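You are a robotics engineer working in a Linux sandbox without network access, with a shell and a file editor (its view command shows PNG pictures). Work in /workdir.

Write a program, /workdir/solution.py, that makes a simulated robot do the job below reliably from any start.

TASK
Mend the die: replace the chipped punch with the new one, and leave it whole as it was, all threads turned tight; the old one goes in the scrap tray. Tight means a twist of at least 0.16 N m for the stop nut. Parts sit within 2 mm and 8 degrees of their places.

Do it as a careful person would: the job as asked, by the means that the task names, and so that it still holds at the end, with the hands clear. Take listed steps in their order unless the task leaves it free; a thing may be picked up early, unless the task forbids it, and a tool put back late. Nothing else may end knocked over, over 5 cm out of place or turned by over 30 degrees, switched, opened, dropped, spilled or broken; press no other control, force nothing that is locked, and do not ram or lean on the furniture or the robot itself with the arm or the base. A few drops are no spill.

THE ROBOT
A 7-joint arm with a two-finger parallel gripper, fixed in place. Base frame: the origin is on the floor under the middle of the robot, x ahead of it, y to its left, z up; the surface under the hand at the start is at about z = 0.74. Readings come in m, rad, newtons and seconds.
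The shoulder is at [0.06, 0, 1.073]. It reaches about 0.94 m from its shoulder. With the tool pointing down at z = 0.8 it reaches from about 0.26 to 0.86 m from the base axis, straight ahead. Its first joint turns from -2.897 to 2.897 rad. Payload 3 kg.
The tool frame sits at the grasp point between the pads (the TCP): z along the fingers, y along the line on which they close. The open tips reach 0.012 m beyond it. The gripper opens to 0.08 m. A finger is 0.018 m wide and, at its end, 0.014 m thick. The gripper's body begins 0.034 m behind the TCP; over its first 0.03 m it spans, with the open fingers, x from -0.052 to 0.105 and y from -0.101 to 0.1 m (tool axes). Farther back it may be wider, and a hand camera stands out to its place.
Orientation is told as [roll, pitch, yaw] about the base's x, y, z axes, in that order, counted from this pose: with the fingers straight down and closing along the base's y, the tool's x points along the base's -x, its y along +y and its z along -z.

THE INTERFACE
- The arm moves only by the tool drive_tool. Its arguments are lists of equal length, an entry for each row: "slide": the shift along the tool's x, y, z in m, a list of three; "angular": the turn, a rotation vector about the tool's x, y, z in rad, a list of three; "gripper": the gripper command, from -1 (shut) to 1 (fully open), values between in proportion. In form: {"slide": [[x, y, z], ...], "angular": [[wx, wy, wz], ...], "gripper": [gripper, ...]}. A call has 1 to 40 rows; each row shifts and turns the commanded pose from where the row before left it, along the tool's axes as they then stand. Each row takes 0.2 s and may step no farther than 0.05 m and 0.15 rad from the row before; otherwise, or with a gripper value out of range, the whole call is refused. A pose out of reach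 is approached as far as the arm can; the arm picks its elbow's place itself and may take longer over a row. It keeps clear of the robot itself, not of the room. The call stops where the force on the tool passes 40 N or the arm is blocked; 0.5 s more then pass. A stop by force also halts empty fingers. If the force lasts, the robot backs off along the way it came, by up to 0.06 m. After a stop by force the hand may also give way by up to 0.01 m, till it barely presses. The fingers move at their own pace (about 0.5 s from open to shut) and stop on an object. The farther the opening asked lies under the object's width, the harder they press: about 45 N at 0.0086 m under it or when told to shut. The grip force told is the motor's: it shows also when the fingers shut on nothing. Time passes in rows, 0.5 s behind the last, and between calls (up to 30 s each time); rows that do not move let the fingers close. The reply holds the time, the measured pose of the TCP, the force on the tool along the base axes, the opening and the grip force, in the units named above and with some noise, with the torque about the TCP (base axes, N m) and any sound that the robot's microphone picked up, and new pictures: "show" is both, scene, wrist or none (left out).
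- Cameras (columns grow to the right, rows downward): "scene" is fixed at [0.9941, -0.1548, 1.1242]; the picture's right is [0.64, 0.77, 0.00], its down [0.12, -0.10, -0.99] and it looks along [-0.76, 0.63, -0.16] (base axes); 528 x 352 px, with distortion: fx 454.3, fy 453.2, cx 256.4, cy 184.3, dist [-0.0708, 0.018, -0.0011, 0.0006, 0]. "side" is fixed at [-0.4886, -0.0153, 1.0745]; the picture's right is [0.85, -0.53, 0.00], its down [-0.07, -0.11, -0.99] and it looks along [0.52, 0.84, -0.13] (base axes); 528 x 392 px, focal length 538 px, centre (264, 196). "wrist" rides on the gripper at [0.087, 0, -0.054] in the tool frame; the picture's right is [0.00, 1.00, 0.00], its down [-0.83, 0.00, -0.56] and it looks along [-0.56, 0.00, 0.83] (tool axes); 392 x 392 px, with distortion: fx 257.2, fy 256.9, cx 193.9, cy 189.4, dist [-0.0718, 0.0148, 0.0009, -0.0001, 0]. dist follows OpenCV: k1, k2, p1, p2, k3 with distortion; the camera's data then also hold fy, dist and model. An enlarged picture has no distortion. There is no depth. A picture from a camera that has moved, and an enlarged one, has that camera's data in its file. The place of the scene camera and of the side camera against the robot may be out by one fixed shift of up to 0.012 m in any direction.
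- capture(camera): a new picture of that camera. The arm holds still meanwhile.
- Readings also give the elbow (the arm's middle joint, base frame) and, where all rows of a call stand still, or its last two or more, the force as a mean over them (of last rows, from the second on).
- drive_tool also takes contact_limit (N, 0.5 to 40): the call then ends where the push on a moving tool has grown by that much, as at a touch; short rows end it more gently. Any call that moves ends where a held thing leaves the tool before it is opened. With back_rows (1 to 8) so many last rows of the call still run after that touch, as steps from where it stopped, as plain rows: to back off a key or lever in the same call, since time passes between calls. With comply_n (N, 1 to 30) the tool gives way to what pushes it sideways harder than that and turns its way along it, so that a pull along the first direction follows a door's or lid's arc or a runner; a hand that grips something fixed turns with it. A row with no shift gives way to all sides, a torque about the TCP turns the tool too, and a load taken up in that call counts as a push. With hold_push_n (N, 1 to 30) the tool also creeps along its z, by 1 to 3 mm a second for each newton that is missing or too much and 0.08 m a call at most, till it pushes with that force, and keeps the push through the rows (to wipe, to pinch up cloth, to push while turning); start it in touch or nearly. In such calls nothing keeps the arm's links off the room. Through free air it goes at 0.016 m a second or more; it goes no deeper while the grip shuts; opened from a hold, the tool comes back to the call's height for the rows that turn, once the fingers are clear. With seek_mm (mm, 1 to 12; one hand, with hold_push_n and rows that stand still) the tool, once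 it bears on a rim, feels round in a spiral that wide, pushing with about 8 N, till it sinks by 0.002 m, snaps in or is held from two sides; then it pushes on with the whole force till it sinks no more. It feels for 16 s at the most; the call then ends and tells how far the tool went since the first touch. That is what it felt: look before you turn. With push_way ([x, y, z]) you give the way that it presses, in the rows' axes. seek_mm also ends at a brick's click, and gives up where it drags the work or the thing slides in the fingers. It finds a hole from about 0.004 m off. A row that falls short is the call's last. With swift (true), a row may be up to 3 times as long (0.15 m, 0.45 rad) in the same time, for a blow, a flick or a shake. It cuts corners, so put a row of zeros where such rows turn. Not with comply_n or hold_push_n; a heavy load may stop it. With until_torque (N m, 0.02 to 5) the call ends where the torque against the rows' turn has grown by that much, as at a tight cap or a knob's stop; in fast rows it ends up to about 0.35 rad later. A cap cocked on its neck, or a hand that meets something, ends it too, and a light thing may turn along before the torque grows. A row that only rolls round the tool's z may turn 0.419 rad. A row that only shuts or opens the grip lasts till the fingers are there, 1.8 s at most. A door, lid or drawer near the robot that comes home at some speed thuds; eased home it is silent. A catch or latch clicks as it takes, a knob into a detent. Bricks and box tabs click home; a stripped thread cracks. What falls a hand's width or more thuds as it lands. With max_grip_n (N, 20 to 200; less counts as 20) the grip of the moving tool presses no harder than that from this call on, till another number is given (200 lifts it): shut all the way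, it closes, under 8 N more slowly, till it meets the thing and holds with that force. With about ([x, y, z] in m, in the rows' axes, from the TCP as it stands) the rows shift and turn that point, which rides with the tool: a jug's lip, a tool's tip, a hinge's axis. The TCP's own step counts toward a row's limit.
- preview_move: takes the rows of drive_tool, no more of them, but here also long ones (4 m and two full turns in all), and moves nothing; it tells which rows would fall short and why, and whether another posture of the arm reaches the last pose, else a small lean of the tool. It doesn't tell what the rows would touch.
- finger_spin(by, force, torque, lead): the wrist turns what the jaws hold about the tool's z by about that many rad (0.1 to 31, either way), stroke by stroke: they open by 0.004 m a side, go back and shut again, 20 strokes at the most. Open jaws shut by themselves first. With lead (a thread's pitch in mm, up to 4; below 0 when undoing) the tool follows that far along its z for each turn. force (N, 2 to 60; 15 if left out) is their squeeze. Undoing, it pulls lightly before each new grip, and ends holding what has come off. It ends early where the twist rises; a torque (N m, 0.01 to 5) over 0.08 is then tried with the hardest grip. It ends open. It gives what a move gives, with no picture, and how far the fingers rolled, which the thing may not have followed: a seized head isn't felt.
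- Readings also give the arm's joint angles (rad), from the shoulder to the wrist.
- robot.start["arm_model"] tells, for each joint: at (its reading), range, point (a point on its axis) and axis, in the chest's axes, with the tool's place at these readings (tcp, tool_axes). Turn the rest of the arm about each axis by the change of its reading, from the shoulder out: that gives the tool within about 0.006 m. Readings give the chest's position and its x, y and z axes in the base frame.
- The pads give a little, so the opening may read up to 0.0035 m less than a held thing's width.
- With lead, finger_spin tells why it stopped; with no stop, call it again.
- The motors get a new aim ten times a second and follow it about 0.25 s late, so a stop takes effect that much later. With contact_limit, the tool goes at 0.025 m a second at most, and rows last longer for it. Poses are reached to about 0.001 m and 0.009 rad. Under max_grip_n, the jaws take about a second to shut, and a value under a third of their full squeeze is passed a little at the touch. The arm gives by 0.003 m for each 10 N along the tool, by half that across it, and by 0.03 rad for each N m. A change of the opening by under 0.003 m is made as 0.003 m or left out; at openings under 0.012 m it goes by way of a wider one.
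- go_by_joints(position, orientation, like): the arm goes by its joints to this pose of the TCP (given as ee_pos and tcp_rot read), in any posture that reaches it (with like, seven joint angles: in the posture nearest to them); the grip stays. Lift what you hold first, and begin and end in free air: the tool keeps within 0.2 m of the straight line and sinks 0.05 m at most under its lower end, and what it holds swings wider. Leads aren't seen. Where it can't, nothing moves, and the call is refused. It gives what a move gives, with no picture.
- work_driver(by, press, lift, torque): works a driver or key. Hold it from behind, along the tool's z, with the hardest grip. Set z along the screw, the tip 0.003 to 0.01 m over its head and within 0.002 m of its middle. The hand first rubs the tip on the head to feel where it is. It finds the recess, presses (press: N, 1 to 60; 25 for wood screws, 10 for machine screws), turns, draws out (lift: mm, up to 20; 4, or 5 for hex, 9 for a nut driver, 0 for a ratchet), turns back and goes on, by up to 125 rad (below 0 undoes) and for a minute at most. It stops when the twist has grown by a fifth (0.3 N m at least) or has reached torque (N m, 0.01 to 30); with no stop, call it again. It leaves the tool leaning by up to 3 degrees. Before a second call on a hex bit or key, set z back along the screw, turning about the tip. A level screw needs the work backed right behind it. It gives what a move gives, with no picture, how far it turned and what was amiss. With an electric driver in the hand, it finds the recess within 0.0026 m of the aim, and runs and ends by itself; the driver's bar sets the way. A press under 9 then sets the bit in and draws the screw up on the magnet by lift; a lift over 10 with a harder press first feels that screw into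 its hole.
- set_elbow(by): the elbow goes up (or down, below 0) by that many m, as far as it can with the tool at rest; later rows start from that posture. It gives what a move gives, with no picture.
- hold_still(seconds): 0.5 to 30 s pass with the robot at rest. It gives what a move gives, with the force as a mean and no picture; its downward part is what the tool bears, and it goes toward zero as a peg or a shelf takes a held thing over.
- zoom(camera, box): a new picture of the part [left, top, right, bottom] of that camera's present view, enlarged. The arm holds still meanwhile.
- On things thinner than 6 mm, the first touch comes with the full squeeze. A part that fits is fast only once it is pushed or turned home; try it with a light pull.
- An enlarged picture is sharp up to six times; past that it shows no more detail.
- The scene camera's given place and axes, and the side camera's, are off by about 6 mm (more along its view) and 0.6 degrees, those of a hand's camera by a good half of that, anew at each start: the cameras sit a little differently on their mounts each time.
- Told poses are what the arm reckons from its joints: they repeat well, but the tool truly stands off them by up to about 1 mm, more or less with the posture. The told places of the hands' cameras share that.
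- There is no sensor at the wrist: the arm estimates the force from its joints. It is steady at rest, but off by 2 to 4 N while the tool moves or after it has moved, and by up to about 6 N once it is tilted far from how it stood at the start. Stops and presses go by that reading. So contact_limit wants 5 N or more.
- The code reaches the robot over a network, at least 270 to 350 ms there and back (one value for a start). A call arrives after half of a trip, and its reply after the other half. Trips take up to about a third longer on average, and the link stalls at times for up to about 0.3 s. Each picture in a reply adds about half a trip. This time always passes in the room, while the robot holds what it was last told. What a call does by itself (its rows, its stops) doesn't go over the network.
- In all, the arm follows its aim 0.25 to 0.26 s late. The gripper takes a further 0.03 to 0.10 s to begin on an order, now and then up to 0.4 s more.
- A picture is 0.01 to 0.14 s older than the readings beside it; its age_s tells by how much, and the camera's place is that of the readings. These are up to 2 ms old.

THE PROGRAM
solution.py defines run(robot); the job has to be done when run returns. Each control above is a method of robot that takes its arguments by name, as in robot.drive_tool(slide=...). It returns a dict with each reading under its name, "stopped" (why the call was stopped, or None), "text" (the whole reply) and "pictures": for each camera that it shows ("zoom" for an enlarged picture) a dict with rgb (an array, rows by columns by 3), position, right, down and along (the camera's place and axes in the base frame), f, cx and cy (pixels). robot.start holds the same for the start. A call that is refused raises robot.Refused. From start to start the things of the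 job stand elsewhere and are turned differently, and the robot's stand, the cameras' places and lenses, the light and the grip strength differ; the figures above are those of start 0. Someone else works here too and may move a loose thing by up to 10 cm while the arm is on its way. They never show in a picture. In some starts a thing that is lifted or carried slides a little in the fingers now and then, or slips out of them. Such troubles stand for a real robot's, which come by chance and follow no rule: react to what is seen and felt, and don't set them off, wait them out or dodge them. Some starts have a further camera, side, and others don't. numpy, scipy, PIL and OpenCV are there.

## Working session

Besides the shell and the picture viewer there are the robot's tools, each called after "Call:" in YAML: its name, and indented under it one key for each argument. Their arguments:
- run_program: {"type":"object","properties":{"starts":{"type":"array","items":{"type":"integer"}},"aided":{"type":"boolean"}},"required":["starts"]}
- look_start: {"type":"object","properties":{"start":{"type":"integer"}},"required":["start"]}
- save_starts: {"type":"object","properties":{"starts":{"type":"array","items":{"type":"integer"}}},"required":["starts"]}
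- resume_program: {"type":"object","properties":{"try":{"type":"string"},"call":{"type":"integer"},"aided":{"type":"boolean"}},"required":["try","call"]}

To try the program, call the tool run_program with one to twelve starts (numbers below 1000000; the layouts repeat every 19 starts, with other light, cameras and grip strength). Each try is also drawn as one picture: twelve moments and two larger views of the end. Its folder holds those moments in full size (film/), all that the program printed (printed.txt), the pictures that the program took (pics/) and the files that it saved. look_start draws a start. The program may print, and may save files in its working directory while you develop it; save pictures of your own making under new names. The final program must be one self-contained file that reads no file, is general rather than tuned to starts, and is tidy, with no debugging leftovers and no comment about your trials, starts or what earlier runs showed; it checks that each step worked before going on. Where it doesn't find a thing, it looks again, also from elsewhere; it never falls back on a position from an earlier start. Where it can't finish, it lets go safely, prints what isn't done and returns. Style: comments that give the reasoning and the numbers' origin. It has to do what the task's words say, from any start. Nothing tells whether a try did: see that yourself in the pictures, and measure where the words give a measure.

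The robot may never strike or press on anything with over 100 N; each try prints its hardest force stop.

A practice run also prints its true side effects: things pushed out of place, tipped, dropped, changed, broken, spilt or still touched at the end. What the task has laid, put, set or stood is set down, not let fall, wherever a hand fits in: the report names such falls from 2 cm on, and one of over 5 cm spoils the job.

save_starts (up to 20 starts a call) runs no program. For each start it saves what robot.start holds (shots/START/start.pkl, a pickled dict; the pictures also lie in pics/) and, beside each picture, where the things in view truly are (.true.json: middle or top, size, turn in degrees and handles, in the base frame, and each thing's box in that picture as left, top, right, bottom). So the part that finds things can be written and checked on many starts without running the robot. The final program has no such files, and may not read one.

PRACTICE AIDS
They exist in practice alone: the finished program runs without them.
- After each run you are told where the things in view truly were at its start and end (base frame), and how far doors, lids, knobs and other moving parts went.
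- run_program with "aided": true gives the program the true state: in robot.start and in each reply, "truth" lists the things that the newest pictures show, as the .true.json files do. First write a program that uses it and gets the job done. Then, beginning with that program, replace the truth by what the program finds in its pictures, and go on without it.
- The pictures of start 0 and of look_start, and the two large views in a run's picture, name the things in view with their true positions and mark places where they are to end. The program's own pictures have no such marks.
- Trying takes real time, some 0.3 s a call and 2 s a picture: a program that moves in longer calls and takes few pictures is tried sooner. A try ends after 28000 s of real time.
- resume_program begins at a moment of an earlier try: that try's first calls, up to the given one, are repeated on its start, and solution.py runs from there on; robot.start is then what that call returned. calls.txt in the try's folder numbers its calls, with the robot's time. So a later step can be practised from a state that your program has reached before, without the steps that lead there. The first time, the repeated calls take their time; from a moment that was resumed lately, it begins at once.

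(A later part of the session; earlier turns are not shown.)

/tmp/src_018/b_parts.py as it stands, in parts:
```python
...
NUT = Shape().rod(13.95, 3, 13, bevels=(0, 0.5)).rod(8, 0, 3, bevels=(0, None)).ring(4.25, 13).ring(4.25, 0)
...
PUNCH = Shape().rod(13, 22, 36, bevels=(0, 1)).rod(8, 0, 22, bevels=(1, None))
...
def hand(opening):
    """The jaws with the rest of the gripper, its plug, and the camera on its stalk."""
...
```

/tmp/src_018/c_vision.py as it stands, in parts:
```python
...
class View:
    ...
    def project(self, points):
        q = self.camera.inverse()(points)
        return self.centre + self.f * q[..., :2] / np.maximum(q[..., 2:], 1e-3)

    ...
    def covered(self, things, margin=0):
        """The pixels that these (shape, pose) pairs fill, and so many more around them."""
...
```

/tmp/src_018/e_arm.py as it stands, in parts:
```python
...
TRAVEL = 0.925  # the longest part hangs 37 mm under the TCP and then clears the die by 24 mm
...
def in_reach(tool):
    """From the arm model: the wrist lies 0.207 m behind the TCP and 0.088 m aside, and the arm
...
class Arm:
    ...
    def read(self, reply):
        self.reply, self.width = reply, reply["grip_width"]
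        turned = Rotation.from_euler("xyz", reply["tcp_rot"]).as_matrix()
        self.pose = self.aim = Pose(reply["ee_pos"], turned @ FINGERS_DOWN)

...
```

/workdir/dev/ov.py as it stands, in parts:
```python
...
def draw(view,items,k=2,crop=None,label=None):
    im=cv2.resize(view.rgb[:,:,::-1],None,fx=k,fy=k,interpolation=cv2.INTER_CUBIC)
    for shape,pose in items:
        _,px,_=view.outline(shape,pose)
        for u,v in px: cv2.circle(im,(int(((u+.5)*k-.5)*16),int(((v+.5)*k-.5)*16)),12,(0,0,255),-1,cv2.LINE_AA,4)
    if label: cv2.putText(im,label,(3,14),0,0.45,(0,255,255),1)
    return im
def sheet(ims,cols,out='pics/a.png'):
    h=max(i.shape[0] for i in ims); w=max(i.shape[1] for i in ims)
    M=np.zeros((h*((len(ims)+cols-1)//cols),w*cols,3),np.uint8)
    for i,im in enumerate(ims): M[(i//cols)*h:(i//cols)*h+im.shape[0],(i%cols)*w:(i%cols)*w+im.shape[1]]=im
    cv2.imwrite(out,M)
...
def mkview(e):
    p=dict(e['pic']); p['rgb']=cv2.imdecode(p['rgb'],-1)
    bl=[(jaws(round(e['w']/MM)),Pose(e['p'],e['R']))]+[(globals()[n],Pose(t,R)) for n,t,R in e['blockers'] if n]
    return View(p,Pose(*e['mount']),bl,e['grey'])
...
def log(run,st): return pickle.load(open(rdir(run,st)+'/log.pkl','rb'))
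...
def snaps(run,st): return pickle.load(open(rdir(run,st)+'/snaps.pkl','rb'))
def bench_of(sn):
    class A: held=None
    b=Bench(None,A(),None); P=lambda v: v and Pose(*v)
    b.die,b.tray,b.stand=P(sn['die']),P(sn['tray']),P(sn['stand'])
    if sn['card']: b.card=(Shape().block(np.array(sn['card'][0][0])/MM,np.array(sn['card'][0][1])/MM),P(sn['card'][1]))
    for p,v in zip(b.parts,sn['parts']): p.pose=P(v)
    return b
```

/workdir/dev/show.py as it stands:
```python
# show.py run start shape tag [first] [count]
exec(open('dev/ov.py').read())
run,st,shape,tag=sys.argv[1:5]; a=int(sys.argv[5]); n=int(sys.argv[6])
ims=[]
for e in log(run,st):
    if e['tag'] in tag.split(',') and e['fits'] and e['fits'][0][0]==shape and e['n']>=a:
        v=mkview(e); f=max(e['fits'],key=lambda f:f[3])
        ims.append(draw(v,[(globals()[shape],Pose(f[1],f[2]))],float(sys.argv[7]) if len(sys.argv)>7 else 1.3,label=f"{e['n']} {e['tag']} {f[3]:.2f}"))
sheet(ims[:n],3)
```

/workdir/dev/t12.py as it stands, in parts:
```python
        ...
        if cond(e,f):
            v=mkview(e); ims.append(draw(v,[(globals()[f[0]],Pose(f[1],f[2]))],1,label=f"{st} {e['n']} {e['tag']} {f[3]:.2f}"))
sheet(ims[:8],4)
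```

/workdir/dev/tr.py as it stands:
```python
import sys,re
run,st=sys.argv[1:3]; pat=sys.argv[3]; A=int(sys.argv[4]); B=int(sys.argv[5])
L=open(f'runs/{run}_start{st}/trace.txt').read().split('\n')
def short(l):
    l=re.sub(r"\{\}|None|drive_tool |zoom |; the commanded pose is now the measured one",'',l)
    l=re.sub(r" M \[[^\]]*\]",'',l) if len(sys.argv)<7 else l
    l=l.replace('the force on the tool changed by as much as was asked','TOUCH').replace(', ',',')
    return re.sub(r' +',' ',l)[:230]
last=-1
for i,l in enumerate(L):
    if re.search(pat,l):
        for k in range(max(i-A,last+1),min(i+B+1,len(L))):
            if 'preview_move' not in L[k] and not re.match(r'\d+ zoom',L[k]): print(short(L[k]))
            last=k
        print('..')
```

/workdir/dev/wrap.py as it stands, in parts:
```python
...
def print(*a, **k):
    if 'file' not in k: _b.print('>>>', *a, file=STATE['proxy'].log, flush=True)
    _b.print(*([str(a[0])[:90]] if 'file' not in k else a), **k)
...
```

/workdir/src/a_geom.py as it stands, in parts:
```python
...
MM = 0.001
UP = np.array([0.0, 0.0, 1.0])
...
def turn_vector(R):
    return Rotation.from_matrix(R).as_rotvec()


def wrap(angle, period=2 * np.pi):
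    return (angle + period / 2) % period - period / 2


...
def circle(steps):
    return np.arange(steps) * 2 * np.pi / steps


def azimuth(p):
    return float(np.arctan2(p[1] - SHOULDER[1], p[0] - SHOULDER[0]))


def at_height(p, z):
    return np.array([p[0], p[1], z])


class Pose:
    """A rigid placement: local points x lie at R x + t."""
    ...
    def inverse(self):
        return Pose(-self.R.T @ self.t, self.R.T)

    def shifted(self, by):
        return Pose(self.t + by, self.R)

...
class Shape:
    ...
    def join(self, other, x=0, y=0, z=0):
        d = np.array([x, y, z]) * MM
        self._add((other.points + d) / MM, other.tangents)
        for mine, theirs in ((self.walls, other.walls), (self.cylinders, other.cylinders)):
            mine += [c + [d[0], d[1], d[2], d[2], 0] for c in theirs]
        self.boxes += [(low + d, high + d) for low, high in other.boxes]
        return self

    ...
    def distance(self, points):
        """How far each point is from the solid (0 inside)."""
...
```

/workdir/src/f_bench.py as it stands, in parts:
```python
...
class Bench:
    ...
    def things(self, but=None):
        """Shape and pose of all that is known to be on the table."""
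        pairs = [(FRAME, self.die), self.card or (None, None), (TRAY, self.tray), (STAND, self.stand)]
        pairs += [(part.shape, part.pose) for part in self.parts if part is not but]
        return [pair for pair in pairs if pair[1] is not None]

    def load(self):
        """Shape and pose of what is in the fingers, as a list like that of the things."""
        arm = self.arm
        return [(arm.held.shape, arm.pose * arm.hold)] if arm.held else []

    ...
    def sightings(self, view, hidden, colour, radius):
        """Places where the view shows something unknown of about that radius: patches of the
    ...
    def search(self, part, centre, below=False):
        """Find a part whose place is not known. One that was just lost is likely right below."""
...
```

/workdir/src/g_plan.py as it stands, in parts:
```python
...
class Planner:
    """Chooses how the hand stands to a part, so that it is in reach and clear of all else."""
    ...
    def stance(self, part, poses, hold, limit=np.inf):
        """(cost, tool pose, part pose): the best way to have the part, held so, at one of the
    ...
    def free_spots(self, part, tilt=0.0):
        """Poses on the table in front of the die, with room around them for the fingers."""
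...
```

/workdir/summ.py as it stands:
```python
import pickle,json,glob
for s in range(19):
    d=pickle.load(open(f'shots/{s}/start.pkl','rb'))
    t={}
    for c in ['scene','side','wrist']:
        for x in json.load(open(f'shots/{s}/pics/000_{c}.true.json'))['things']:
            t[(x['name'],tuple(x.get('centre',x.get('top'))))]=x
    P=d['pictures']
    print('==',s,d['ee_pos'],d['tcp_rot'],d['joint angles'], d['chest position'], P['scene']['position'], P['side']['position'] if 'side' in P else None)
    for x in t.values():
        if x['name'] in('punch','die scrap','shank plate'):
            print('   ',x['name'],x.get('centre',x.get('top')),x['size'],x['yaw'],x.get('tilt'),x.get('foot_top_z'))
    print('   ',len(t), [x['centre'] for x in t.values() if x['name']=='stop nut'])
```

```bash
cd /workdir && echo == 93; grep -n "preview_move" runs/019_start93/trace.txt | tail -3 | cut -c1-600; python dev/tr.py 019 93 "can't get there" 8 0 | head -14; echo == 95; grep -n "preview_move" runs/019_start95/trace.txt | tail -2 | cut -c1-600;  python dev/tr.py 019 95 "left the tool" 6 22 | head -40
```

```text
== 93
155:101 preview_move park/take/travel/can_go row 8, 9, 10, 11, 12 (row 8: the arm is stretched; short by 0.012 m and 0.262 rad; another posture of the arm reaches the last pose)
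157:102 preview_move park/take/travel/can_go row 8, 9, 10, 11, 12, 13 (row 8: the arm is stretched; short by 0.012 m and 0.262 rad; another posture of the arm reaches the last pose)
159:103 preview_move park/take/travel/can_go row 8, 9, 10, 11, 12, 13 (row 8: the arm is stretched; short by 0.012 m and 0.262 rad; another posture of the arm reaches the last pose)
88 surveys/view_from/rise/go t 247.7 [0.8553,0.2629,0.9246] [-0.001,0.199,-2.864] F [0.9,-1.4,-1.4] w 0.0801 0.0 
90 surveys/view_from/travel/go t 250.0 [0.8018,0.257,1.0265] [0.002,0.593,-2.848] F [1.1,-1.0,1.0] w 0.0801 0.1 
 fit spot_block TRAY 0.86 at [ 0.7857 -0.0272 0.7401] moved [-15. -7.1 0. ] tilt 0.0 turn [ 0. 0. 91.9]
 fit spot_block STAND 0.89 at [0.8606 0.1189 0.7401] moved [-0.7 2.9 0. ] tilt 0.0 turn [ 0. 0. 90.]
--- step take off the left nut
>>> left nut: the arm can't get there
..
>>> left nut: the arm can't get there
..
>>> left nut: the arm can't get there
..
>>> left nut: the arm can't get there
..
>>> left nut: the arm can't get there
== 95
198:146 preview_move park/take/travel/can_go row 6, 7, 8, 9, 10, 11, 12 (row 6: joint 2, 7 at its end (1 is at the shoulder); short by 0.009 m and 0.262 rad; another posture of the arm reaches the last pose)
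200:147 preview_move park/take/travel/can_go row 6, 7, 8, 9, 10, 11, 12 (row 6: joint 2, 7 at its end (1 is at the shoulder); short by 0.009 m and 0.262 rad; another posture of the arm reaches the last pose)
 fit see PAD 0.94 at [-0.009 0.7597 0.8196] moved [-0.2 0.3 0.3] tilt 0.2 turn [-0.2 -0.1 0. ]
127 carry_out/park/take/lower {'contact_limit': 10} t 541.0 [-0.0084,0.7596,0.834] [0.002,0.001,1.047] F [-2.2,2.0,-0.3] w 0.0457 0.0 
128 carry_out/park/take/grip {'max_grip_n': 40} t 542.4 [-0.0084,0.7596,0.8341] [0.002,0.001,1.047] F [-2.1,1.7,-0.3] w 0.0331 39.1 
 fit see_hold PAD 0.87 at [-0.0086 0.7593 0.8197] moved [ 0.5 -0.4 0.2] tilt 0.1 turn [-0.1 0.1 0. ]
130 park/take/rise/go t 545.3 [-0.0087,0.7594,0.8641] [0.002,0.001,1.047] F [-1.5,-0.8,-2.1] w 0.0331 38.6 
131 park/take/rise/go t 546.8 [-0.009,0.7595,0.9247] [0.002,0.003,1.047] F [1.2,0.3,-1.1] w 0.0 30.8 stopped in row 4: the held thing left the tool {'stopped in row 4': 'the held thing left the tool'}
>>> backing pad: stopped in row 4: the held thing left the tool
132 carry_out/park/withdraw/grip {'max_grip_n': 200} t 548.4 [-0.0091,0.7597,0.9251] [0.002,0.001,1.047] F [0.8,0.7,-1.0] w 0.0461 0.0 
135 examine/view_from/travel/go t 557.3 [-0.0028,0.6771,0.9377] [-0.001,0.949,-1.523] F [-0.3,-3.1,-3.8] w 0.0799 0.2 
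 fit any_pose PAD 0.97 at [-0.0087 0.7592 0.8191] moved [ 0.3 -0.3 -8.4] tilt 0.1 turn [ 0.1 -0.1 0. ]
 fit any_pose PAD 0.69 at [-0.0082 0.7552 0.8368] moved [ 0.8 -4.3 -2.7] tilt 166.1 turn [-13.8 1.6 0. ]
 fit any_pose PAD 0.32 at [-0.0075 0.7487 0.8302] moved [ 7.5 -10.8 -3.3] tilt 92.0 turn [23.3 2. 0.5]
>>> backing pad: the arm can't get there
>>> backing pad: the arm can't get there
>>> backing pad: the arm can't get there
>>> backing pad: the arm can't get there
>>> backing pad: the arm can't get there
>>> backing pad: the arm can't get there
..
>>> backing pad: the arm can't get there
..
```

```bash
cd /workdir && echo == 83; grep "fit onto_nut" runs/019_start83/trace.txt | cut -c1-110 | head -20; python dev/show.py 019 83 NUT onto_nut 0 6 0.9
```

```text
== 83
   fit onto_nut NUT 0.32 at [0.7613 0.2605 0.8339] moved [ 0.  -0.  -7.2] tilt 0.0 turn [0. 0. 0.]
   fit onto_nut NUT 0.44 at [0.7612 0.2628 0.8495] moved [-0.5  0.6  5.8] tilt 0.0 turn [0. 0. 0.]
   fit onto_nut NUT 0.29 at [0.7613 0.1567 0.834 ] moved [ 0.1 -0.1 -7.1] tilt 0.0 turn [0. 0. 0.]
   fit onto_nut NUT 0.31 at [0.7613 0.1567 0.8491] moved [ 0.  -0.1  4.9] tilt 0.0 turn [0. 0. 0.]
   fit onto_nut NUT 0.31 at [0.7612 0.2607 0.8448] moved [-0.3 -0.  -3.2] tilt 0.0 turn [0. 0. 0.]
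   fit onto_nut NUT 0.36 at [0.7597 0.2604 0.8489] moved [-0.3  0.3  3.8] tilt 0.0 turn [0. 0. 0.]
   fit onto_nut NUT 0.36 at [0.7611 0.261  0.8458] moved [-0.4  0.  -2.3] tilt 0.0 turn [0. 0. 0.]
   fit onto_nut NUT 0.33 at [0.7604 0.2602 0.8489] moved [0.  0.  3.9] tilt 0.0 turn [0. 0. 0.]
   fit onto_nut NUT 0.34 at [0.7613 0.2609 0.8453] moved [-0.4 -0.  -2.9] tilt 0.0 turn [0. 0. 0.]
```

View /workdir/pics/a.png

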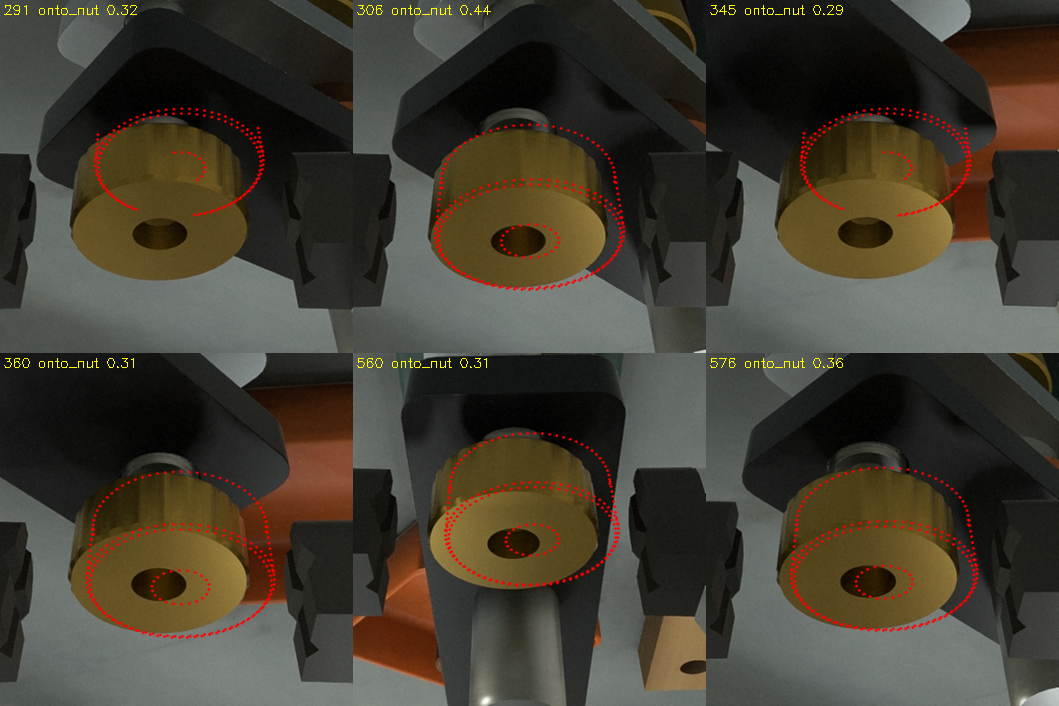

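```bash
cd /workdir && grep "fit measure_die" runs/019_start83/trace.txt | cut -c1-150; python - <<'EOF'
exec(open('dev/ov.py').read())
for st in (83,90,92,76):
    sn=snaps('019',st)[1]; print(st, np.array(sn['die'][0]), np.array(sn['mount'][0])*1000, turn_vector(np.array(sn['mount'][1])))
EOF
python dev/tr.py 019 83 "not seen on its stud" 9 0 | head -24
```

```text
   fit measure_die WHOLE 0.85 at [0.759  0.2078 0.7396] moved [-2.8 -0.4 -0.4] tilt 0.3 turn [-0.3 -0.  -0. ]
   fit measure_die WHOLE 0.81 at [0.7609 0.2087 0.74  ] moved [-1.   0.4  0. ] tilt 0.4 turn [-0.4 -0.2  0. ]
   fit measure_die WHOLE 0.85 at [0.7619 0.2086 0.739 ] moved [ 0.   0.4 -1. ] tilt 0.2 turn [ 0.1 -0.2 -0. ]
   fit measure_die WHOLE 0.86 at [0.7609 0.2116 0.7391] moved [-1.   3.4 -0.9] tilt 0.4 turn [ 0.3 -0.3 -0. ]
   fit measure_die WHOLE 0.84 at [0.757  0.2112 0.7389] moved [-4.9  3.  -1.1] tilt 0.2 turn [-0.2  0.1 -0. ]
   fit measure_die WHOLE 0.84 at [0.7594 0.2099 0.7397] moved [-0.6  0.2 -0.3] tilt 0.0 turn [-0. -0. -0.]
   fit measure_die WHOLE 0.81 at [0.7593 0.2097 0.7398] moved [-0.8 -0.  -0.2] tilt 0.2 turn [-0.2 -0.1  0.1]
   fit measure_die WHOLE 0.84 at [0.76   0.2097 0.7395] moved [ 0.   0.  -0.5] tilt 0.2 turn [ 0.2 -0.1 -0. ]
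   fit measure_die WHOLE 0.88 at [0.7601 0.2095 0.7397] moved [ 0.  -0.2 -0.3] tilt 0.3 turn [ 0.1 -0.3 -0. ]
   fit measure_die WHOLE 0.83 at [0.759  0.2099 0.7394] moved [-1.   0.2 -0.6] tilt 0.3 turn [-0.3 -0.1 -0.1]
83 [0.7595 0.21   0.7394] [ 0.9261 -1.7705 -1.2139] [-0.0026  0.0032  0.0008]
90 [0.7594 0.1101 0.7399] [0.9814 2.9182 2.7853] [-0.005   0.0005  0.0008]
92 [0.7592 0.3101 0.7401] [-1.0159  0.1087  3.0974] [-0.0008  0.0021 -0.0007]
76 [-0.0097  0.759   0.7391] [1.2286 4.1091 3.7645] [-0.0026 -0.0018 -0.0037]
285 park/take/travel/go t 919.9 [0.7599,0.2623,0.8993] [0.0,0.002,0.005] F [-2.3,-0.6,-0.6] w 0.0402 0.0 
 fit see NUT 0.84 at [0.7613 0.2606 0.841 ] moved [ 1.7 -1.4 0.2] tilt 0.8 turn [-0.7 -0.3 0. ]
287 carry_out/park/take/lower {'contact_limit': 10} t 924.1 [0.7611,0.2611,0.855] [0.0,0.002,0.005] F [-1.6,-0.1,-0.9] w 0.0402 0.1 
288 park/take/unscrew/grip {'max_grip_n': 200} t 925.5 [0.7612,0.2621,0.8547] [0.0,0.002,0.0] F [-1.4,2.6,-1.5] w 0.0269 47.9 
289 take/unscrew/twist/go t 930.8 [0.7604,0.2629,0.855] [-0.001,0.0,0.797] F [0.5,5.7,-1.3] w 0.0269 48.0 
290 finger_spin park/take/unscrew/spin {'by': -31,'force': 15,'torque': 1.0,'lead': -1.25} t 996.3 [0.7599,0.2622,0.8584] [0.012,-0.005,-2.51] F [-0.8,2.9,0.0] w 0.0425 0.0 {'fingers rolled': -15.533,'strokes': 6}
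 fit onto_nut NUT 0.32 at [0.7613 0.2605 0.8339] moved [ 0. -0. -7.2] tilt 0.0 turn [0. 0. 0.]
>>> left nut: it is not seen on its stud
..
300 park/take/travel/go t 1018.8 [0.7615,0.2616,0.9015] [0.0,-0.002,0.527] F [-0.2,1.0,0.7] w 0.0406 0.1 
 fit see NUT 0.85 at [0.7617 0.2622 0.8437] moved [ 0.4 0.7 -0.4] tilt 0.5 turn [-0.3 -0.4 0. ]
302 carry_out/park/take/lower {'contact_limit': 10} t 1023.1 [0.7617,0.2617,0.8565] [0.0,-0.004,0.527] F [-1.3,1.4,-0.3] w 0.0406 0.0 
303 park/take/unscrew/grip {'max_grip_n': 200} t 1024.5 [0.7609,0.2629,0.8566] [0.0,-0.002,0.527] F [-3.8,2.9,-0.7] w 0.0269 48.4 
304 take/unscrew/twist/go t 1029.8 [0.76,0.2637,0.857] [0.002,0.0,1.327] F [-5.2,1.9,3.2] w 0.0269 48.1 
305 finger_spin park/take/unscrew/spin {'by': -31,'force': 15,'torque': 1.0,'lead': -1.25} t 1094.0 [0.7594,0.262,0.86] [0.012,0.002,-2.337] F [0.7,0.5,0.1] w 0.0425 0.0 {'fingers rolled': -15.184,'strokes': 6}
 fit onto_nut NUT 0.44 at [0.7612 0.2628 0.8495] moved [-0.5 0.6 5.8] tilt 0.0 turn [0. 0. 0.]
>>> left nut: it is not seen on its stud
..
339 park/take/travel/go t 1187.2 [0.7599,0.1586,0.899] [0.002,0.001,0.002] F [-1.3,1.0,-0.7] w 0.0398 0.0 
 fit see NUT 0.82 at [0.7612 0.1568 0.841 ] moved [ 1.6 -1.1 0.2] tilt 0.9 turn [-0.9 -0.2 -0. ]
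341 carry_out/park/take/lower {'contact_limit': 10} t 1191.4 [0.7616,0.1572,0.8545] [0.002,0.001,0.002] F [-1.7,-0.3,-0.3] w 0.0398 0.2 
342 park/take/unscrew/grip {'max_grip_n': 200} t 1192.9 [0.7615,0.1579,0.8546] [0.003,0.001,0.002] F [0.4,1.5,-0.4] w 0.0269 47.8 
343 take/unscrew/twist/go t 1198.1 [0.7604,0.159,0.8545] [0.005,0.0,0.798] F [-0.4,3.0,-0.3] w 0.0265 48.3 
344 finger_spin park/take/unscrew/spin {'by': -31,'force': 15,'torque': 1.0,'lead': -1.25} t 1262.6 [0.7598,0.1583,0.858] [0.002,-0.009,-2.341] F [-0.8,0.0,0.2] w 0.0421 0.1 {'fingers rolled': -15.708,'strokes': 6}Exception ignored on flushing sys.stdout:
BrokenPipeError: [Errno 32] Broken pipe
```

```bash
cd /workdir && grep -n "preview_move" runs/019_start83/trace.txt | awk -F'can_go' '{print substr($1,1,70), substr($2,1,170)}' | grep row | head; sed -n '1,400p' runs/019_start83/trace.txt | grep -n "withdraw" | head -3 | cut -c1-200; head -c 600 runs/019_start93/calls.txt; echo; python dev/tr.py 019 93 "step take off the left" 60 0 | cut -c1-150 | tail -32
```

```text
248:164 preview_move <genexpr>/examine/view_from/  row 4, 5, 6, 7, 8, 9, 10, 11, 12, 13, 14, 15, 16 (row 4: the arm is stretched; short by 0.006 m and 0.175 rad; another posture of the arm reaches the last pose)
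253:169 drive_tool carry_out/withdraw/rise/go {} t 572.1 [0.6405, -0.3702, 0.925] [-0.002, 0.946, 2.527] F [1.2, -0.1, -3.0] M [-0.47, -0.19, -0.13] w 0.08 0.0 None {}
1 0.3 s preview_move
2 0.6 s preview_move
3 3.4 s drive_tool
4 3.7 s zoom
5 4.2 s zoom
6 6.0 s preview_move
7 6.4 s preview_move
8 9.4 s drive_tool
9 9.7 s zoom
10 10.5 s preview_move
11 10.8 s preview_move
12 14.4 s drive_tool
13 15.7 s drive_tool
14 16.0 s zoom
15 16.8 s preview_move
16 18.1 s drive_tool
17 18.4 s preview_move
18 20.2 s drive_tool
19 20.5 s zoom
20 21.4 s preview_move
21 21.7 s preview_move
22 25.3 s drive_tool
23 25.6 s zoom
24 26.4 s preview_move
25 26.8 s preview_move
26 30.2 s drive_tool
27 30.5 s zoom
28 31.3 s preview_move
29 31.6 s preview_move
30 33.8 s drive_tool
31
 fit any_pose PUNCH 0.17 at [0.3225 0.209 0.7695] moved [-14.4 -5.1 -0. ] tilt 177.9 turn [0.1 2.1 0. ]
 fit any_pose PUNCH 0.33 at [0.3279 0.2075 0.7425] moved [ -9. -24.1 -5.1] tilt 74.7 turn [-87.3 -2. 21.9]
 fit any_pose PUNCH 0.30 at [0.3281 0.2002 0.7753] moved [ -8.9 -21. 40.4] tilt 155.8 turn [-37.7 129.1 0.3]
66 examine/view_from/rise/go t 169.0 [0.3275,0.2082,0.9256] [0.0,0.195,0.66] F [2.1,0.4,-1.8] w 0.0801 0.1 
68 examine/view_from/travel/go t 172.4 [0.3271,0.5009,0.9246] [-0.002,0.196,1.077] F [0.9,-0.7,0.4] w 0.0801 0.0 
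69 examine/view_from/travel/go t 174.0 [0.3271,0.5013,0.8831] [-0.002,0.196,1.077] F [0.5,1.3,1.2] w 0.0801 0.0 
 fit any_pose PUNCH 0.23 at [0.3369 0.4989 0.7359] moved [ 3.3 -11.1 2.3] tilt 1.9 turn [ 1.8 0.7 -0. ]
 fit any_pose PUNCH 0.24 at [0.3169 0.5052 0.767 ] moved [-16.7 -4.7 -2.6] tilt 175.7 turn [ 3.8 -1.9 -0. ]
 fit any_pose PUNCH 0.35 at [0.3054 0.4907 0.7486] moved [-28.1 -36.8 1.1] tilt 80.6 turn [-88.6 2.6 17.3]
 fit any_pose PUNCH 0.35 at [0.3178 0.5246 0.7338] moved [-15.7 7.6 -1.2] tilt 22.4 turn [ 57.8 -0.5 -138.5]
72 examine/view_from/rise/go t 197.6 [0.327,0.5008,0.9257] [-0.002,0.196,1.077] F [0.5,0.4,-1.8] w 0.0801 0.1 
74 examine/view_from/travel/go t 199.1 [0.3341,0.4741,0.9247] [-0.002,0.197,1.045] F [0.8,0.7,0.0] w 0.0801 0.1 
75 examine/view_from/travel/go t 200.7 [0.3336,0.4744,0.8838] [-0.002,0.197,1.045] F [0.0,1.1,1.5] w 0.0801 0.0 
 fit any_pose PUNCH 0.23 at [0.3339 0.4908 0.7354] moved [-6.9 8.2 1.8] tilt 1.0 turn [-0.6 -0.8 0. ]
 fit any_pose PUNCH 0.18 at [0.3417 0.4742 0.7715] moved [ 1. -8.4 1.9] tilt 176.6 turn [-1.4 3. 0. ]
 fit any_pose PUNCH 0.36 at [0.3063 0.4918 0.7434] moved [-34.3 -8.4 -4.2] tilt 81.8 turn [-88.7 3.6 16.4]
 fit any_pose PUNCH 0.31 at [0.3331 0.476 0.7668] moved [ -7.6 -13.6 31.8] tilt 152.5 turn [-20.4 129.1 4.4]
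78 surveys/view_from/rise/go t 224.9 [0.3344,0.4738,0.9255] [-0.002,0.197,1.045] F [1.1,0.9,-1.9] w 0.0801 0.2 
80 surveys/view_from/travel/go t 230.9 [0.7503,0.0578,1.0248] [0.002,0.594,-3.098] F [1.3,-0.6,-0.3] w 0.0801 0.1 
 fit spot_block TRAY 0.93 at [ 0.7802 -0.0266 0.7401] moved [-7.4 -4.3 0. ] tilt 0.0 turn [ 0. 0. 90.2]
 fit spot_block STAND 0.92 at [0.8591 0.1189 0.7401] moved [-0.7 -0.2 0. ] tilt 0.0 turn [ 0. 0. 90.2]
84 examine/view_from/travel/go t 237.6 [0.855,0.2624,0.9245] [0.0,0.199,-2.864] F [2.5,-0.1,-0.6] w 0.0801 0.0 
85 examine/view_from/travel/go t 239.3 [0.8547,0.2623,0.8833] [0.0,0.199,-2.864] F [1.8,-0.5,-0.1] w 0.0801 0.3 
 fit any_pose PUNCH 0.83 at [0.841 0.2705 0.7402] moved [-3.2 8.9 6.6] tilt 0.4 turn [-0.2 -0.3 -0. ]
 fit any_pose PUNCH 0.41 at [0.8303 0.2699 0.7781] moved [-13.9 8.3 8.6] tilt 177.5 turn [ 2. -1.4 -0. ]
 fit any_pose PUNCH 0.54 at [0.809 0.2497 0.7407] moved [-35. -29.4 -6.8] tilt 74.0 turn [-129.8 -1.3 33.5]
88 surveys/view_from/rise/go t 247.7 [0.8553,0.2629,0.9246] [-0.001,0.199,-2.864] F [0.9,-1.4,-1.4] w 0.0801 0.0 
90 surveys/view_from/travel/go t 250.0 [0.8018,0.257,1.0265] [0.002,0.593,-2.848] F [1.1,-1.0,1.0] w 0.0801 0.1 
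 fit spot_block TRAY 0.86 at [ 0.7857 -0.0272 0.7401] moved [-15. -7.1 0. ] tilt 0.0 turn [ 0. 0. 91.9]
 fit spot_block STAND 0.89 at [0.8606 0.1189 0.7401] moved [-0.7 2.9 0. ] tilt 0.0 turn [ 0. 0. 90.]
--- step take off the left nut
..
```

```bash
cd /workdir && python - <<'EOF'
import pickle
d=pickle.load(open('shots/17/start.pkl','rb'))
m=d['arm_model']; print(m); print(d['joint angles'], d['ee_pos'], d['chest position'])
EOF
ls dev/*.py | xargs grep -l arm_model
```

```text
{'at': [0.07383, -0.57893, 0.00332, 2.68414, 0.00209, 1.03655, 0.0733], 'range': [[-2.86234, 2.86234], [-1.72788, 1.72788], [-2.86234, 2.86234], [0.10472, 3.03687], [-2.86234, 2.86234], [-0.57596, 3.12414], [-3.64774, 2.07694]], 'point': [[0.06, 0.0, 0.0], [0.06, 0.0, 0.0], [-0.1124, -0.0127, 0.2645], [-0.0436, -0.0074, 0.3096], [0.3278, 0.0208, 0.1851], [0.3278, 0.0208, 0.1851], [0.4156, 0.0275, 0.0781]], 'axis': [[0.0, 0.0, 1.0], [-0.0737, 0.9973, 0.0], [-0.5457, -0.0403, 0.837], [-0.0764, 0.9971, -0.0018], [0.8582, 0.0648, -0.5093], [-0.0753, 0.9972, 0.0001], [0.0, 0.0001, -1.0]], 'slides': [False, False, False, False, False, False, False], 'tcp': [0.4156, 0.0275, -0.0219], 'tool_axes': [[-1.0, -0.002, 0.0], [-0.002, 1.0, 0.0001], [0.0, 0.0001, -1.0]]}
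[0.073, -0.579, 0.003, 2.684, 0.002, 1.037, 0.073] [0.4154, 0.0278, 1.051] [0.0002, -0.0, 1.0732]
dev/e8.py
```

```bash
cd /workdir && cat > dev/t13.py <<'EOF'
exec(open('dev/ov.py').read())
sn=[s for s in snaps('019',112) if 'fit the new' in s['name']][0]
b=bench_of(sn); pl=Planner(b); part=b.new
print('punch',part.pose.t, 'in die',b.die.inverse()(part.pose.t)*1000, 'card', b.die.inverse()(b.card[1].t)*1000, b.card[0].boxes, np.degrees(b.card[1].heading-b.die.heading))
shape=hand(round(part.opening/MM))
for lean in np.radians([0,4,8,12,16,20,24,28,32,-8,-12,-16,-20,-24,-28,-32]):
    hold=part.hold(lean,part.depth,0); out=[]
    for t in part.turns:
        tool=part.pose*t*hold.inverse()
        if in_reach(tool) and in_reach(Pose(at_height(tool.t,TRAVEL),tool.R)):
            own=shape.distance((tool.inverse()*part.pose)(part.shape.points)).min()
            gaps=[]
            for sh,po in b.things(part):
                g=min(min(sh.distance((po.inverse()*tool.shifted(h*UP))(shape.points)).min(), shape.distance((tool.shifted(h*UP).inverse()*po)(sh.points)).min() if len(sh.points) else 1) for h in (0,.015,.03,.05,.08))
                gaps.append(g)
            out.append((round(wrap(tool.heading-azimuth(tool.t)),1),round(min(gaps)*1000,1),int(np.argmin(gaps))))
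    print(round(np.degrees(lean)),[o for o in out if o[1]>0], len(out), 'end', bool(pl.stance(part,pl.free_spots(part),hold)))
print(len(pl.free_spots(part)))
EOF
python dev/t13.py
```

```text
punch [0.8365 0.2633 0.7404] in die [47.7453 76.6992  0.9975] card [-18.0036 163.0088   0.    ] [(array([-0.306,  0.   ,  0.   ]), array([0.146, 0.2  , 0.33 ]))] 6.302535746439086
0 [] 0 end True
4 [] 0 end True
8 [] 0 end True
12 [] 0 end True
16 [] 0 end True
20 [] 0 end True
24 [] 2 end True
28 [] 3 end True
32 [] 3 end True
-8 [] 0 end True
-12 [] 0 end True
-16 [] 0 end True
-20 [] 0 end True
-24 [] 4 end True
-28 [] 6 end True
-32 [] 6 end True
3
```

```bash
cd /workdir && cat > dev/t14.py <<'EOF'
exec(open('dev/ov.py').read())
ims=[]
for st,cnt in ((93,5),(83,7)):
    L=[e for e in log('019',st) if e['tag']=='survey'][:cnt]
    sn=snaps('019',st)[1]; b=bench_of(sn); b.new.pose=None
    for e in L:
        v=mkview(e); hidden=v.covered(v.blockers,5)
        im=draw(v,[],0.8,label=f"{st} {e['n']}")
        for i,p in enumerate(b.sightings(v,hidden,None,b.new.radius)[:4]):
            u=v.project(p)*0.8; cv2.circle(im,tuple(u.astype(int)),10,(0,0,255),1); cv2.putText(im,str(i),tuple((u+10).astype(int)),0,.4,(0,255,255))
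        ims.append(im)
sheet(ims,4)
EOF
python dev/t14.py
```

```text
(no output)
```

View /workdir/pics/a.png

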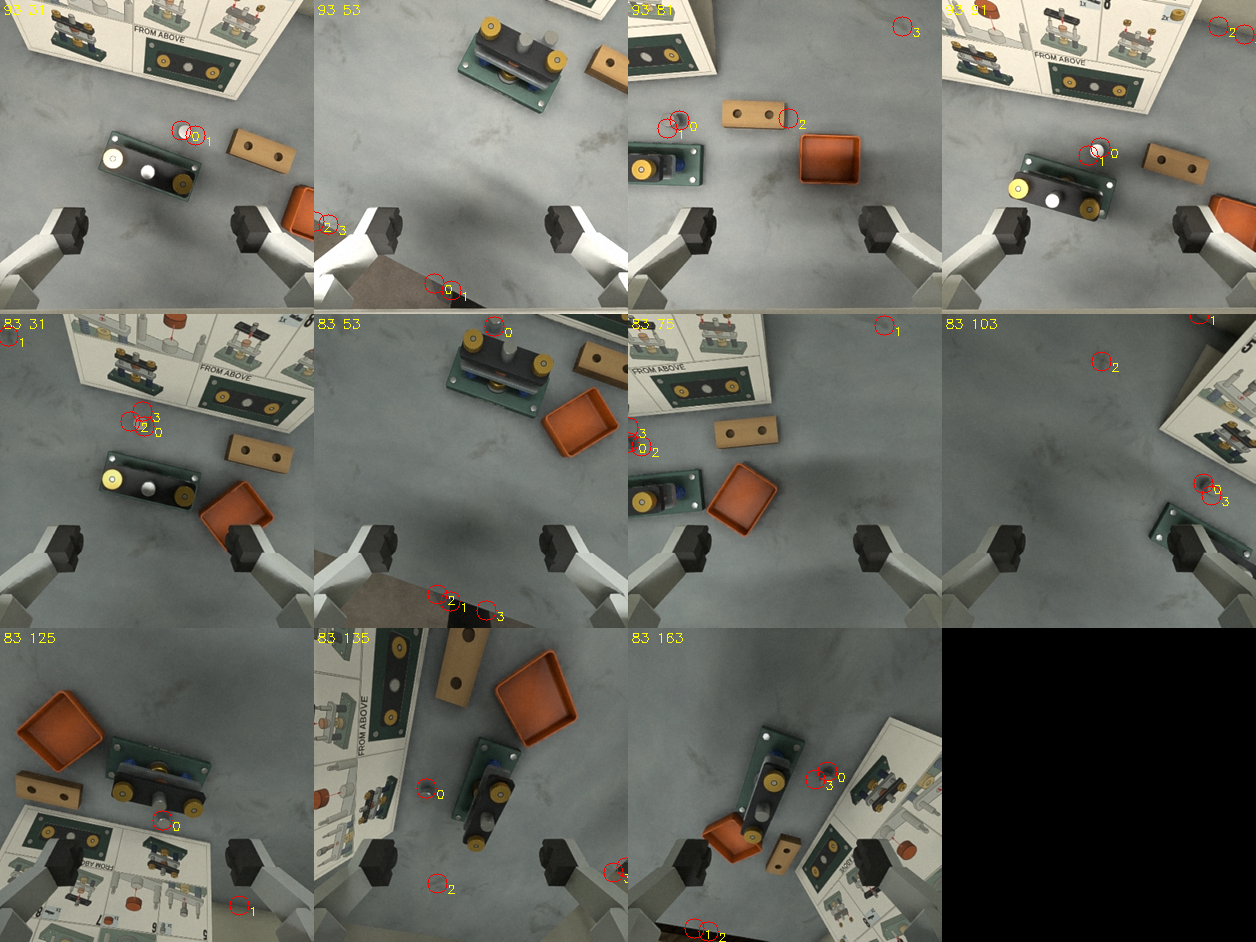

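```bash
cd /workdir && cat > dev/t15.py <<'EOF'
exec(open('dev/ov.py').read())
ims=[]
for st,cnt in ((93,2),(112,2),(83,4)):
    L=[e for e in log('019',st) if e['tag']=='any_pose' and e['point'][0]>0.8][:cnt]
    for e in L:
        v=mkview(e); f=max(e['fits'],key=lambda f:f[3])
        print(st,e['n'],e['point'],[(round(f[3],2),np.round(f[1],3).tolist(),round(np.degrees(Pose(f[1],f[2]).tilt))) for f in e['fits']])
        ims.append(draw(v,[(PUNCH,Pose(f[1],f[2]))],0.8,label=f"{st} {e['n']} {f[3]:.2f}"))
sheet(ims,4)
EOF
python dev/t15.py
```

```text
93 36 [0.8457 0.2747 0.7515] [(0.78, [0.838, 0.271, 0.727], 4), (0.49, [0.839, 0.269, 0.784], 174), (0.33, [0.843, 0.301, 0.756], 79)]
93 42 [0.8462 0.2468 0.7515] [(0.29, [0.84, 0.244, 0.732], 1), (0.36, [0.845, 0.266, 0.779], 177), (0.4, [0.809, 0.264, 0.743], 76), (0.83, [0.82, 0.267, 0.73], 26)]
112 36 [0.8439 0.2727 0.7509] [(0.88, [0.84, 0.271, 0.727], 3), (0.51, [0.839, 0.272, 0.784], 177), (0.33, [0.841, 0.295, 0.75], 77)]
112 42 [0.8524 0.2463 0.7509] [(0.33, [0.848, 0.266, 0.73], 2), (0.24, [0.852, 0.266, 0.764], 174), (0.32, [0.845, 0.228, 0.747], 83), (0.6, [0.836, 0.263, 0.74], 16)]
83 36 [0.8611 0.2459 0.7509] [(0.81, [0.86, 0.252, 0.726], 2), (0.52, [0.859, 0.253, 0.783], 178), (0.3, [0.842, 0.236, 0.752], 76)]
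83 42 [0.864  0.2736 0.7509] [(0.91, [0.86, 0.251, 0.734], 1), (0.37, [0.863, 0.256, 0.774], 178), (0.32, [0.877, 0.265, 0.743], 74)]
83 48 [0.8874 0.2554 0.7509] [(0.33, [0.869, 0.259, 0.729], 3), (0.28, [0.866, 0.261, 0.767], 177), (0.41, [0.878, 0.266, 0.751], 81), (0.54, [0.872, 0.252, 0.736], 19)]
83 58 [0.8584 0.2511 0.7509] [(0.71, [0.86, 0.252, 0.725], 0), (0.51, [0.858, 0.253, 0.783], 177), (0.3, [0.843, 0.253, 0.747], 84), (0.81, [0.862, 0.256, 0.726], 7)]
```

View /workdir/pics/a.png

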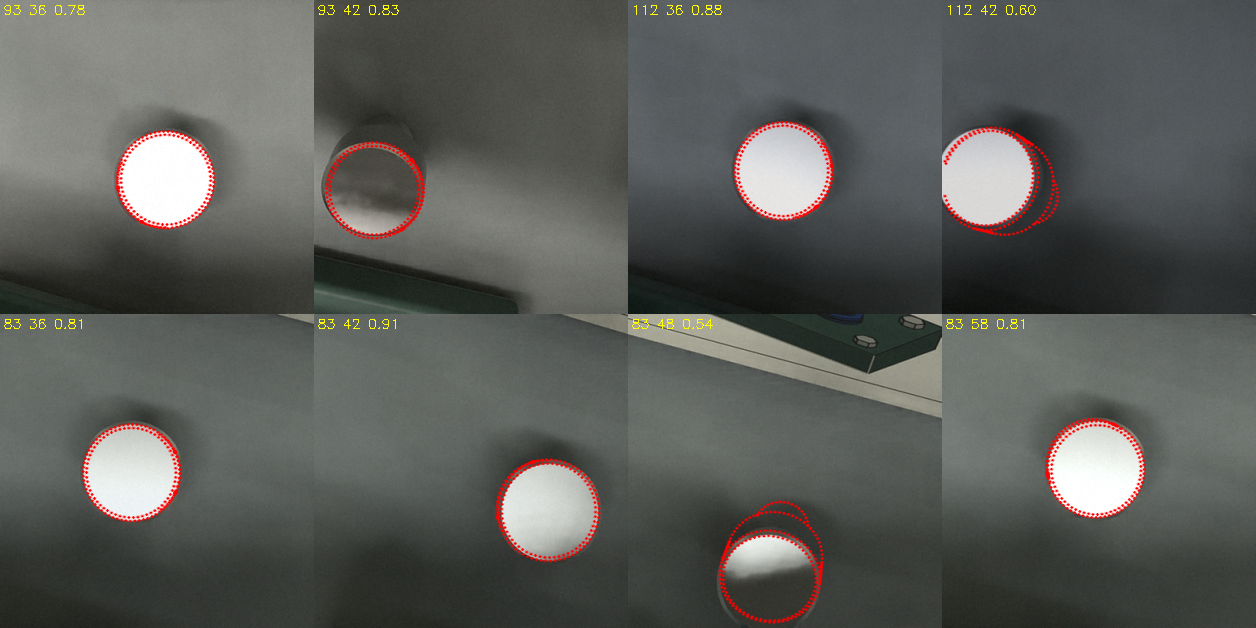

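```bash
cd /workdir && awk '/step screw the right/,0' runs/019_start113/trace.txt | python -c "
import sys,re
out=[]
for l in sys.stdin:
    if 'torque/twist' in l or ('tighten/' in l and 'twist' in l):
        m=re.search(r'M \[(.*?)\] w ([\d.]+)',l); out.append(('o' if float(m[2])>0.03 else 'c')+m[1].split(',')[2].strip())
    elif 'finger_spin' in l or 'onto_nut NUT' in l or '>>>' in l:
        if out: print(' '.join(out)); out=[]
        print(re.sub(r\"\{'by.*?\}|F \[.*?\]\",'',l.strip())[:260])
"
```

```text
327 finger_spin carry_out/screw_on/run_down/spin  t 1070.5 [0.6593, 0.2565, 0.8601] [0.001, 0.012, -1.759]  M [0.34, 0.03, 0.11] w 0.0423 0.1 None {'fingers rolled': 17.453, 'strokes': 7}
fit onto_nut NUT 0.88 at [0.6596 0.2568 0.8455] moved [ 0.4 -0.1 -3.2] tilt 0.0 turn [0. 0. 0.]
330 finger_spin carry_out/screw_on/run_down/spin  t 1131.7 [0.6594, 0.2567, 0.8568] [-0.003, 0.012, -1.768]  M [-0.01, -0.1, 0.01] w 0.0421 0.0 None {'fingers rolled': 15.708, 'strokes': 6}
fit onto_nut NUT 0.88 at [0.6595 0.2568 0.8423] moved [-0.   0.  -3.2] tilt 0.0 turn [0. 0. 0.]
333 finger_spin carry_out/screw_on/run_down/spin  t 1168.2 [0.6595, 0.2572, 0.8549] [0.0, 0.002, 0.899]  M [0.18, 0.05, -0.12] w 0.0421 0.1 the twist at the wrist rose to the torque asked for {'fingers rolled': 4.294, 'strokes': 4}
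fit onto_nut NUT 0.85 at [0.6593 0.257  0.8414] moved [-0.2  0.2 -0.8] tilt 0.0 turn [0. 0. 0.]
o0.01 o0.02 o-0.14 o-0.11 o-0.05 o-0.03 o-0.12 o-0.11 o-0.02 o0.01 o0.04 o0.02 o-0.02 c0.04 c-0.02 c0.02 c0.11 c0.16 c0.16 c0.09 c0.11 c0.15 c0.1 c0.08 c-0.1 c-0.06
>>> right nut: twist 0.109 N m at a grip of 39.0 N
365 finger_spin carry_out/screw_on/run_down/spin  t 1234.3 [0.6596, 0.2571, 0.8546] [0.0, -0.002, 0.342]  M [0.06, -0.45, -0.3] w 0.042 0.1 the twist at the wrist rose to the torque asked for {'fingers rolled': 0.035, 'strokes': 2}
fit onto_nut NUT 0.85 at [0.6594 0.2568 0.8413] moved [ 0.1 -0.2 -0.1] tilt 0.0 turn [0. 0. 0.]
o-0.04 o-0.01 o-0.05 o-0.09 o-0.06 o0.04 o0.03 o0.06 o-0.04 o-0.03 o-0.18 o-0.21 o-0.15 c-0.11 c-0.14 c-0.04 c0.15 c0.17 c0.25 c0.2 c0.18 c0.12 c0.02 c-0.03 c-0.12 c-0.14
>>> right nut: twist 0.109 N m at a grip of 38.5 N
397 finger_spin carry_out/screw_on/run_down/spin  t 1301.4 [0.6591, 0.2569, 0.8543] [0.0, -0.005, 0.346]  M [0.09, 0.19, -0.13] w 0.042 0.0 the twist at the wrist rose to the torque asked for {'fingers rolled': 0.035, 'strokes': 2}
fit onto_nut NUT 0.83 at [0.6593 0.2569 0.8413] moved [-0.1  0.   0. ] tilt 0.0 turn [0. 0. 0.]
o-0.19 o-0.16 o-0.27 o-0.2 o-0.19 o-0.17 o-0.16 o-0.23 o-0.2 o-0.28 o-0.25 o-0.24 o-0.11 c-0.2 c-0.12 c-0.06 c-0.03 c0.04 c0.2 c0.02 c0.04 c0.02 c0.01 c0.11 c0.14 c0.2
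>>> right nut: twist 0.253 N m at a grip of 39.2 N
>>> The die is mended.
```

```bash
cd /workdir && python - <<'EOF'
import re,glob,numpy as np
rows=[];stops=[]
for d in sorted(glob.glob('runs/01[89]_start*')):
    L=open(d+'/trace.txt').read().split('\n'); seq=[]
    for i,l in enumerate(L):
        m=re.search(r'M \[(.*?)\] w ([\d.]+)',l)
        if m and 'tighten' in l: seq.append((float(m[1].split(',')[2]),float(m[2])<0.03,'/grip' in l))
        elif m and seq:
            seq=[]
        if m and 'tighten/grip' in l and float(m[2])>0.03:
            free=[s[0] for s in seq if not s[1] and not s[2]][-12:]; load=[s[0] for s in seq if s[1] and not s[2]][-12:]
            rows.append((np.mean(free),np.mean(load),load[-1],seq[-1][0],np.max(load),np.std(free),np.std(load))); seq=[]
        if 'run_down/spin' in l and 'rose' in l:
            z=re.search(r'at \[(.*?)\]',L[i+2]); stops.append(float(z[1].split()[2]) if z else 0)
R=np.array(rows); print(len(R))
print('mean diff',(R[:,1]-R[:,0]).mean(),(R[:,1]-R[:,0]).std())
print('static diff',(R[:,2]-R[:,3]).mean(),(R[:,2]-R[:,3]).std(), np.round(np.sort(R[:,2]-R[:,3]),2))
print('load mean',R[:,1].mean(),R[:,1].std(),'free',R[:,0].mean(),R[:,0].std(),'after',R[:,3].mean(),R[:,3].std(),'sd within',R[:,5].mean(),R[:,6].mean())
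print(np.round(np.corrcoef(R[:,[0,1,3]].T),2))
print(np.round(np.sort(stops),4))
EOF
```

```text
43
mean diff 0.27986434108527136 0.06841338906513257
static diff 0.2669767441860465 0.10726049325196808 [0.05 0.13 0.14 0.14 0.17 0.17 0.17 0.17 0.18 0.18 0.18 0.18 0.18 0.18
 0.18 0.2  0.2  0.21 0.24 0.25 0.25 0.26 0.26 0.27 0.27 0.27 0.27 0.27
 0.29 0.29 0.31 0.32 0.34 0.37 0.41 0.41 0.42 0.42 0.42 0.44 0.44 0.48
 0.5 ]
load mean 0.24294573643410855 0.09009583413991586 free -0.03691860465116279 0.08388663887055398 after -0.03697674418604651 0.11180412447608894 sd within 0.05932709765485218 0.11227960981084548
[[1.   0.69 0.56]
 [0.69 1.   0.67]
 [0.56 0.67 1.  ]]
[0.8401 0.8402 0.8405 0.8405 0.8407 0.8408 0.8408 0.8409 0.8409 0.8409
 0.841  0.841  0.841  0.841  0.841  0.8411 0.8412 0.8412 0.8412 0.8413
 0.8413 0.8413 0.8413 0.8414 0.8414 0.8414 0.8415 0.8415 0.8415 0.8415
 0.8416 0.8416 0.8416 0.8416 0.8416 0.8417 0.8417 0.8417 0.8417 0.8418
 0.8418 0.8422 0.8422]
```

```bash
cd /workdir && python summ.py | python -c "
import sys,re
cur=''
for l in sys.stdin:
    if l.startswith('=='): print(cur); cur=l.split()[1]+' '+re.search(r'\[.*?\]',l)[0]
    elif l.split()[0] in('punch','shank','die'): cur+=' | '+l.split()[0]+' '+re.search(r'\[.*?\]',l)[0]+' '+l.split(']')[-1].split()[0]
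print(cur)"; grep -l swing_round runs/01[789]_start*/trace.txt
```

```text
Traceback (most recent call last):
  File "<string>", line 6, in <module>
    elif l.split()[0] in('punch','shank','die'): cur+=' | '+l.split()[0]+' '+re.search(r'\[.*?\]',l)[0]+' '+l.split(']')[-1].split()[0]
                                                                                                            ~~~~~~~~~~~~~~~~~~~~~~~~^^^
IndexError: list index out of range
```

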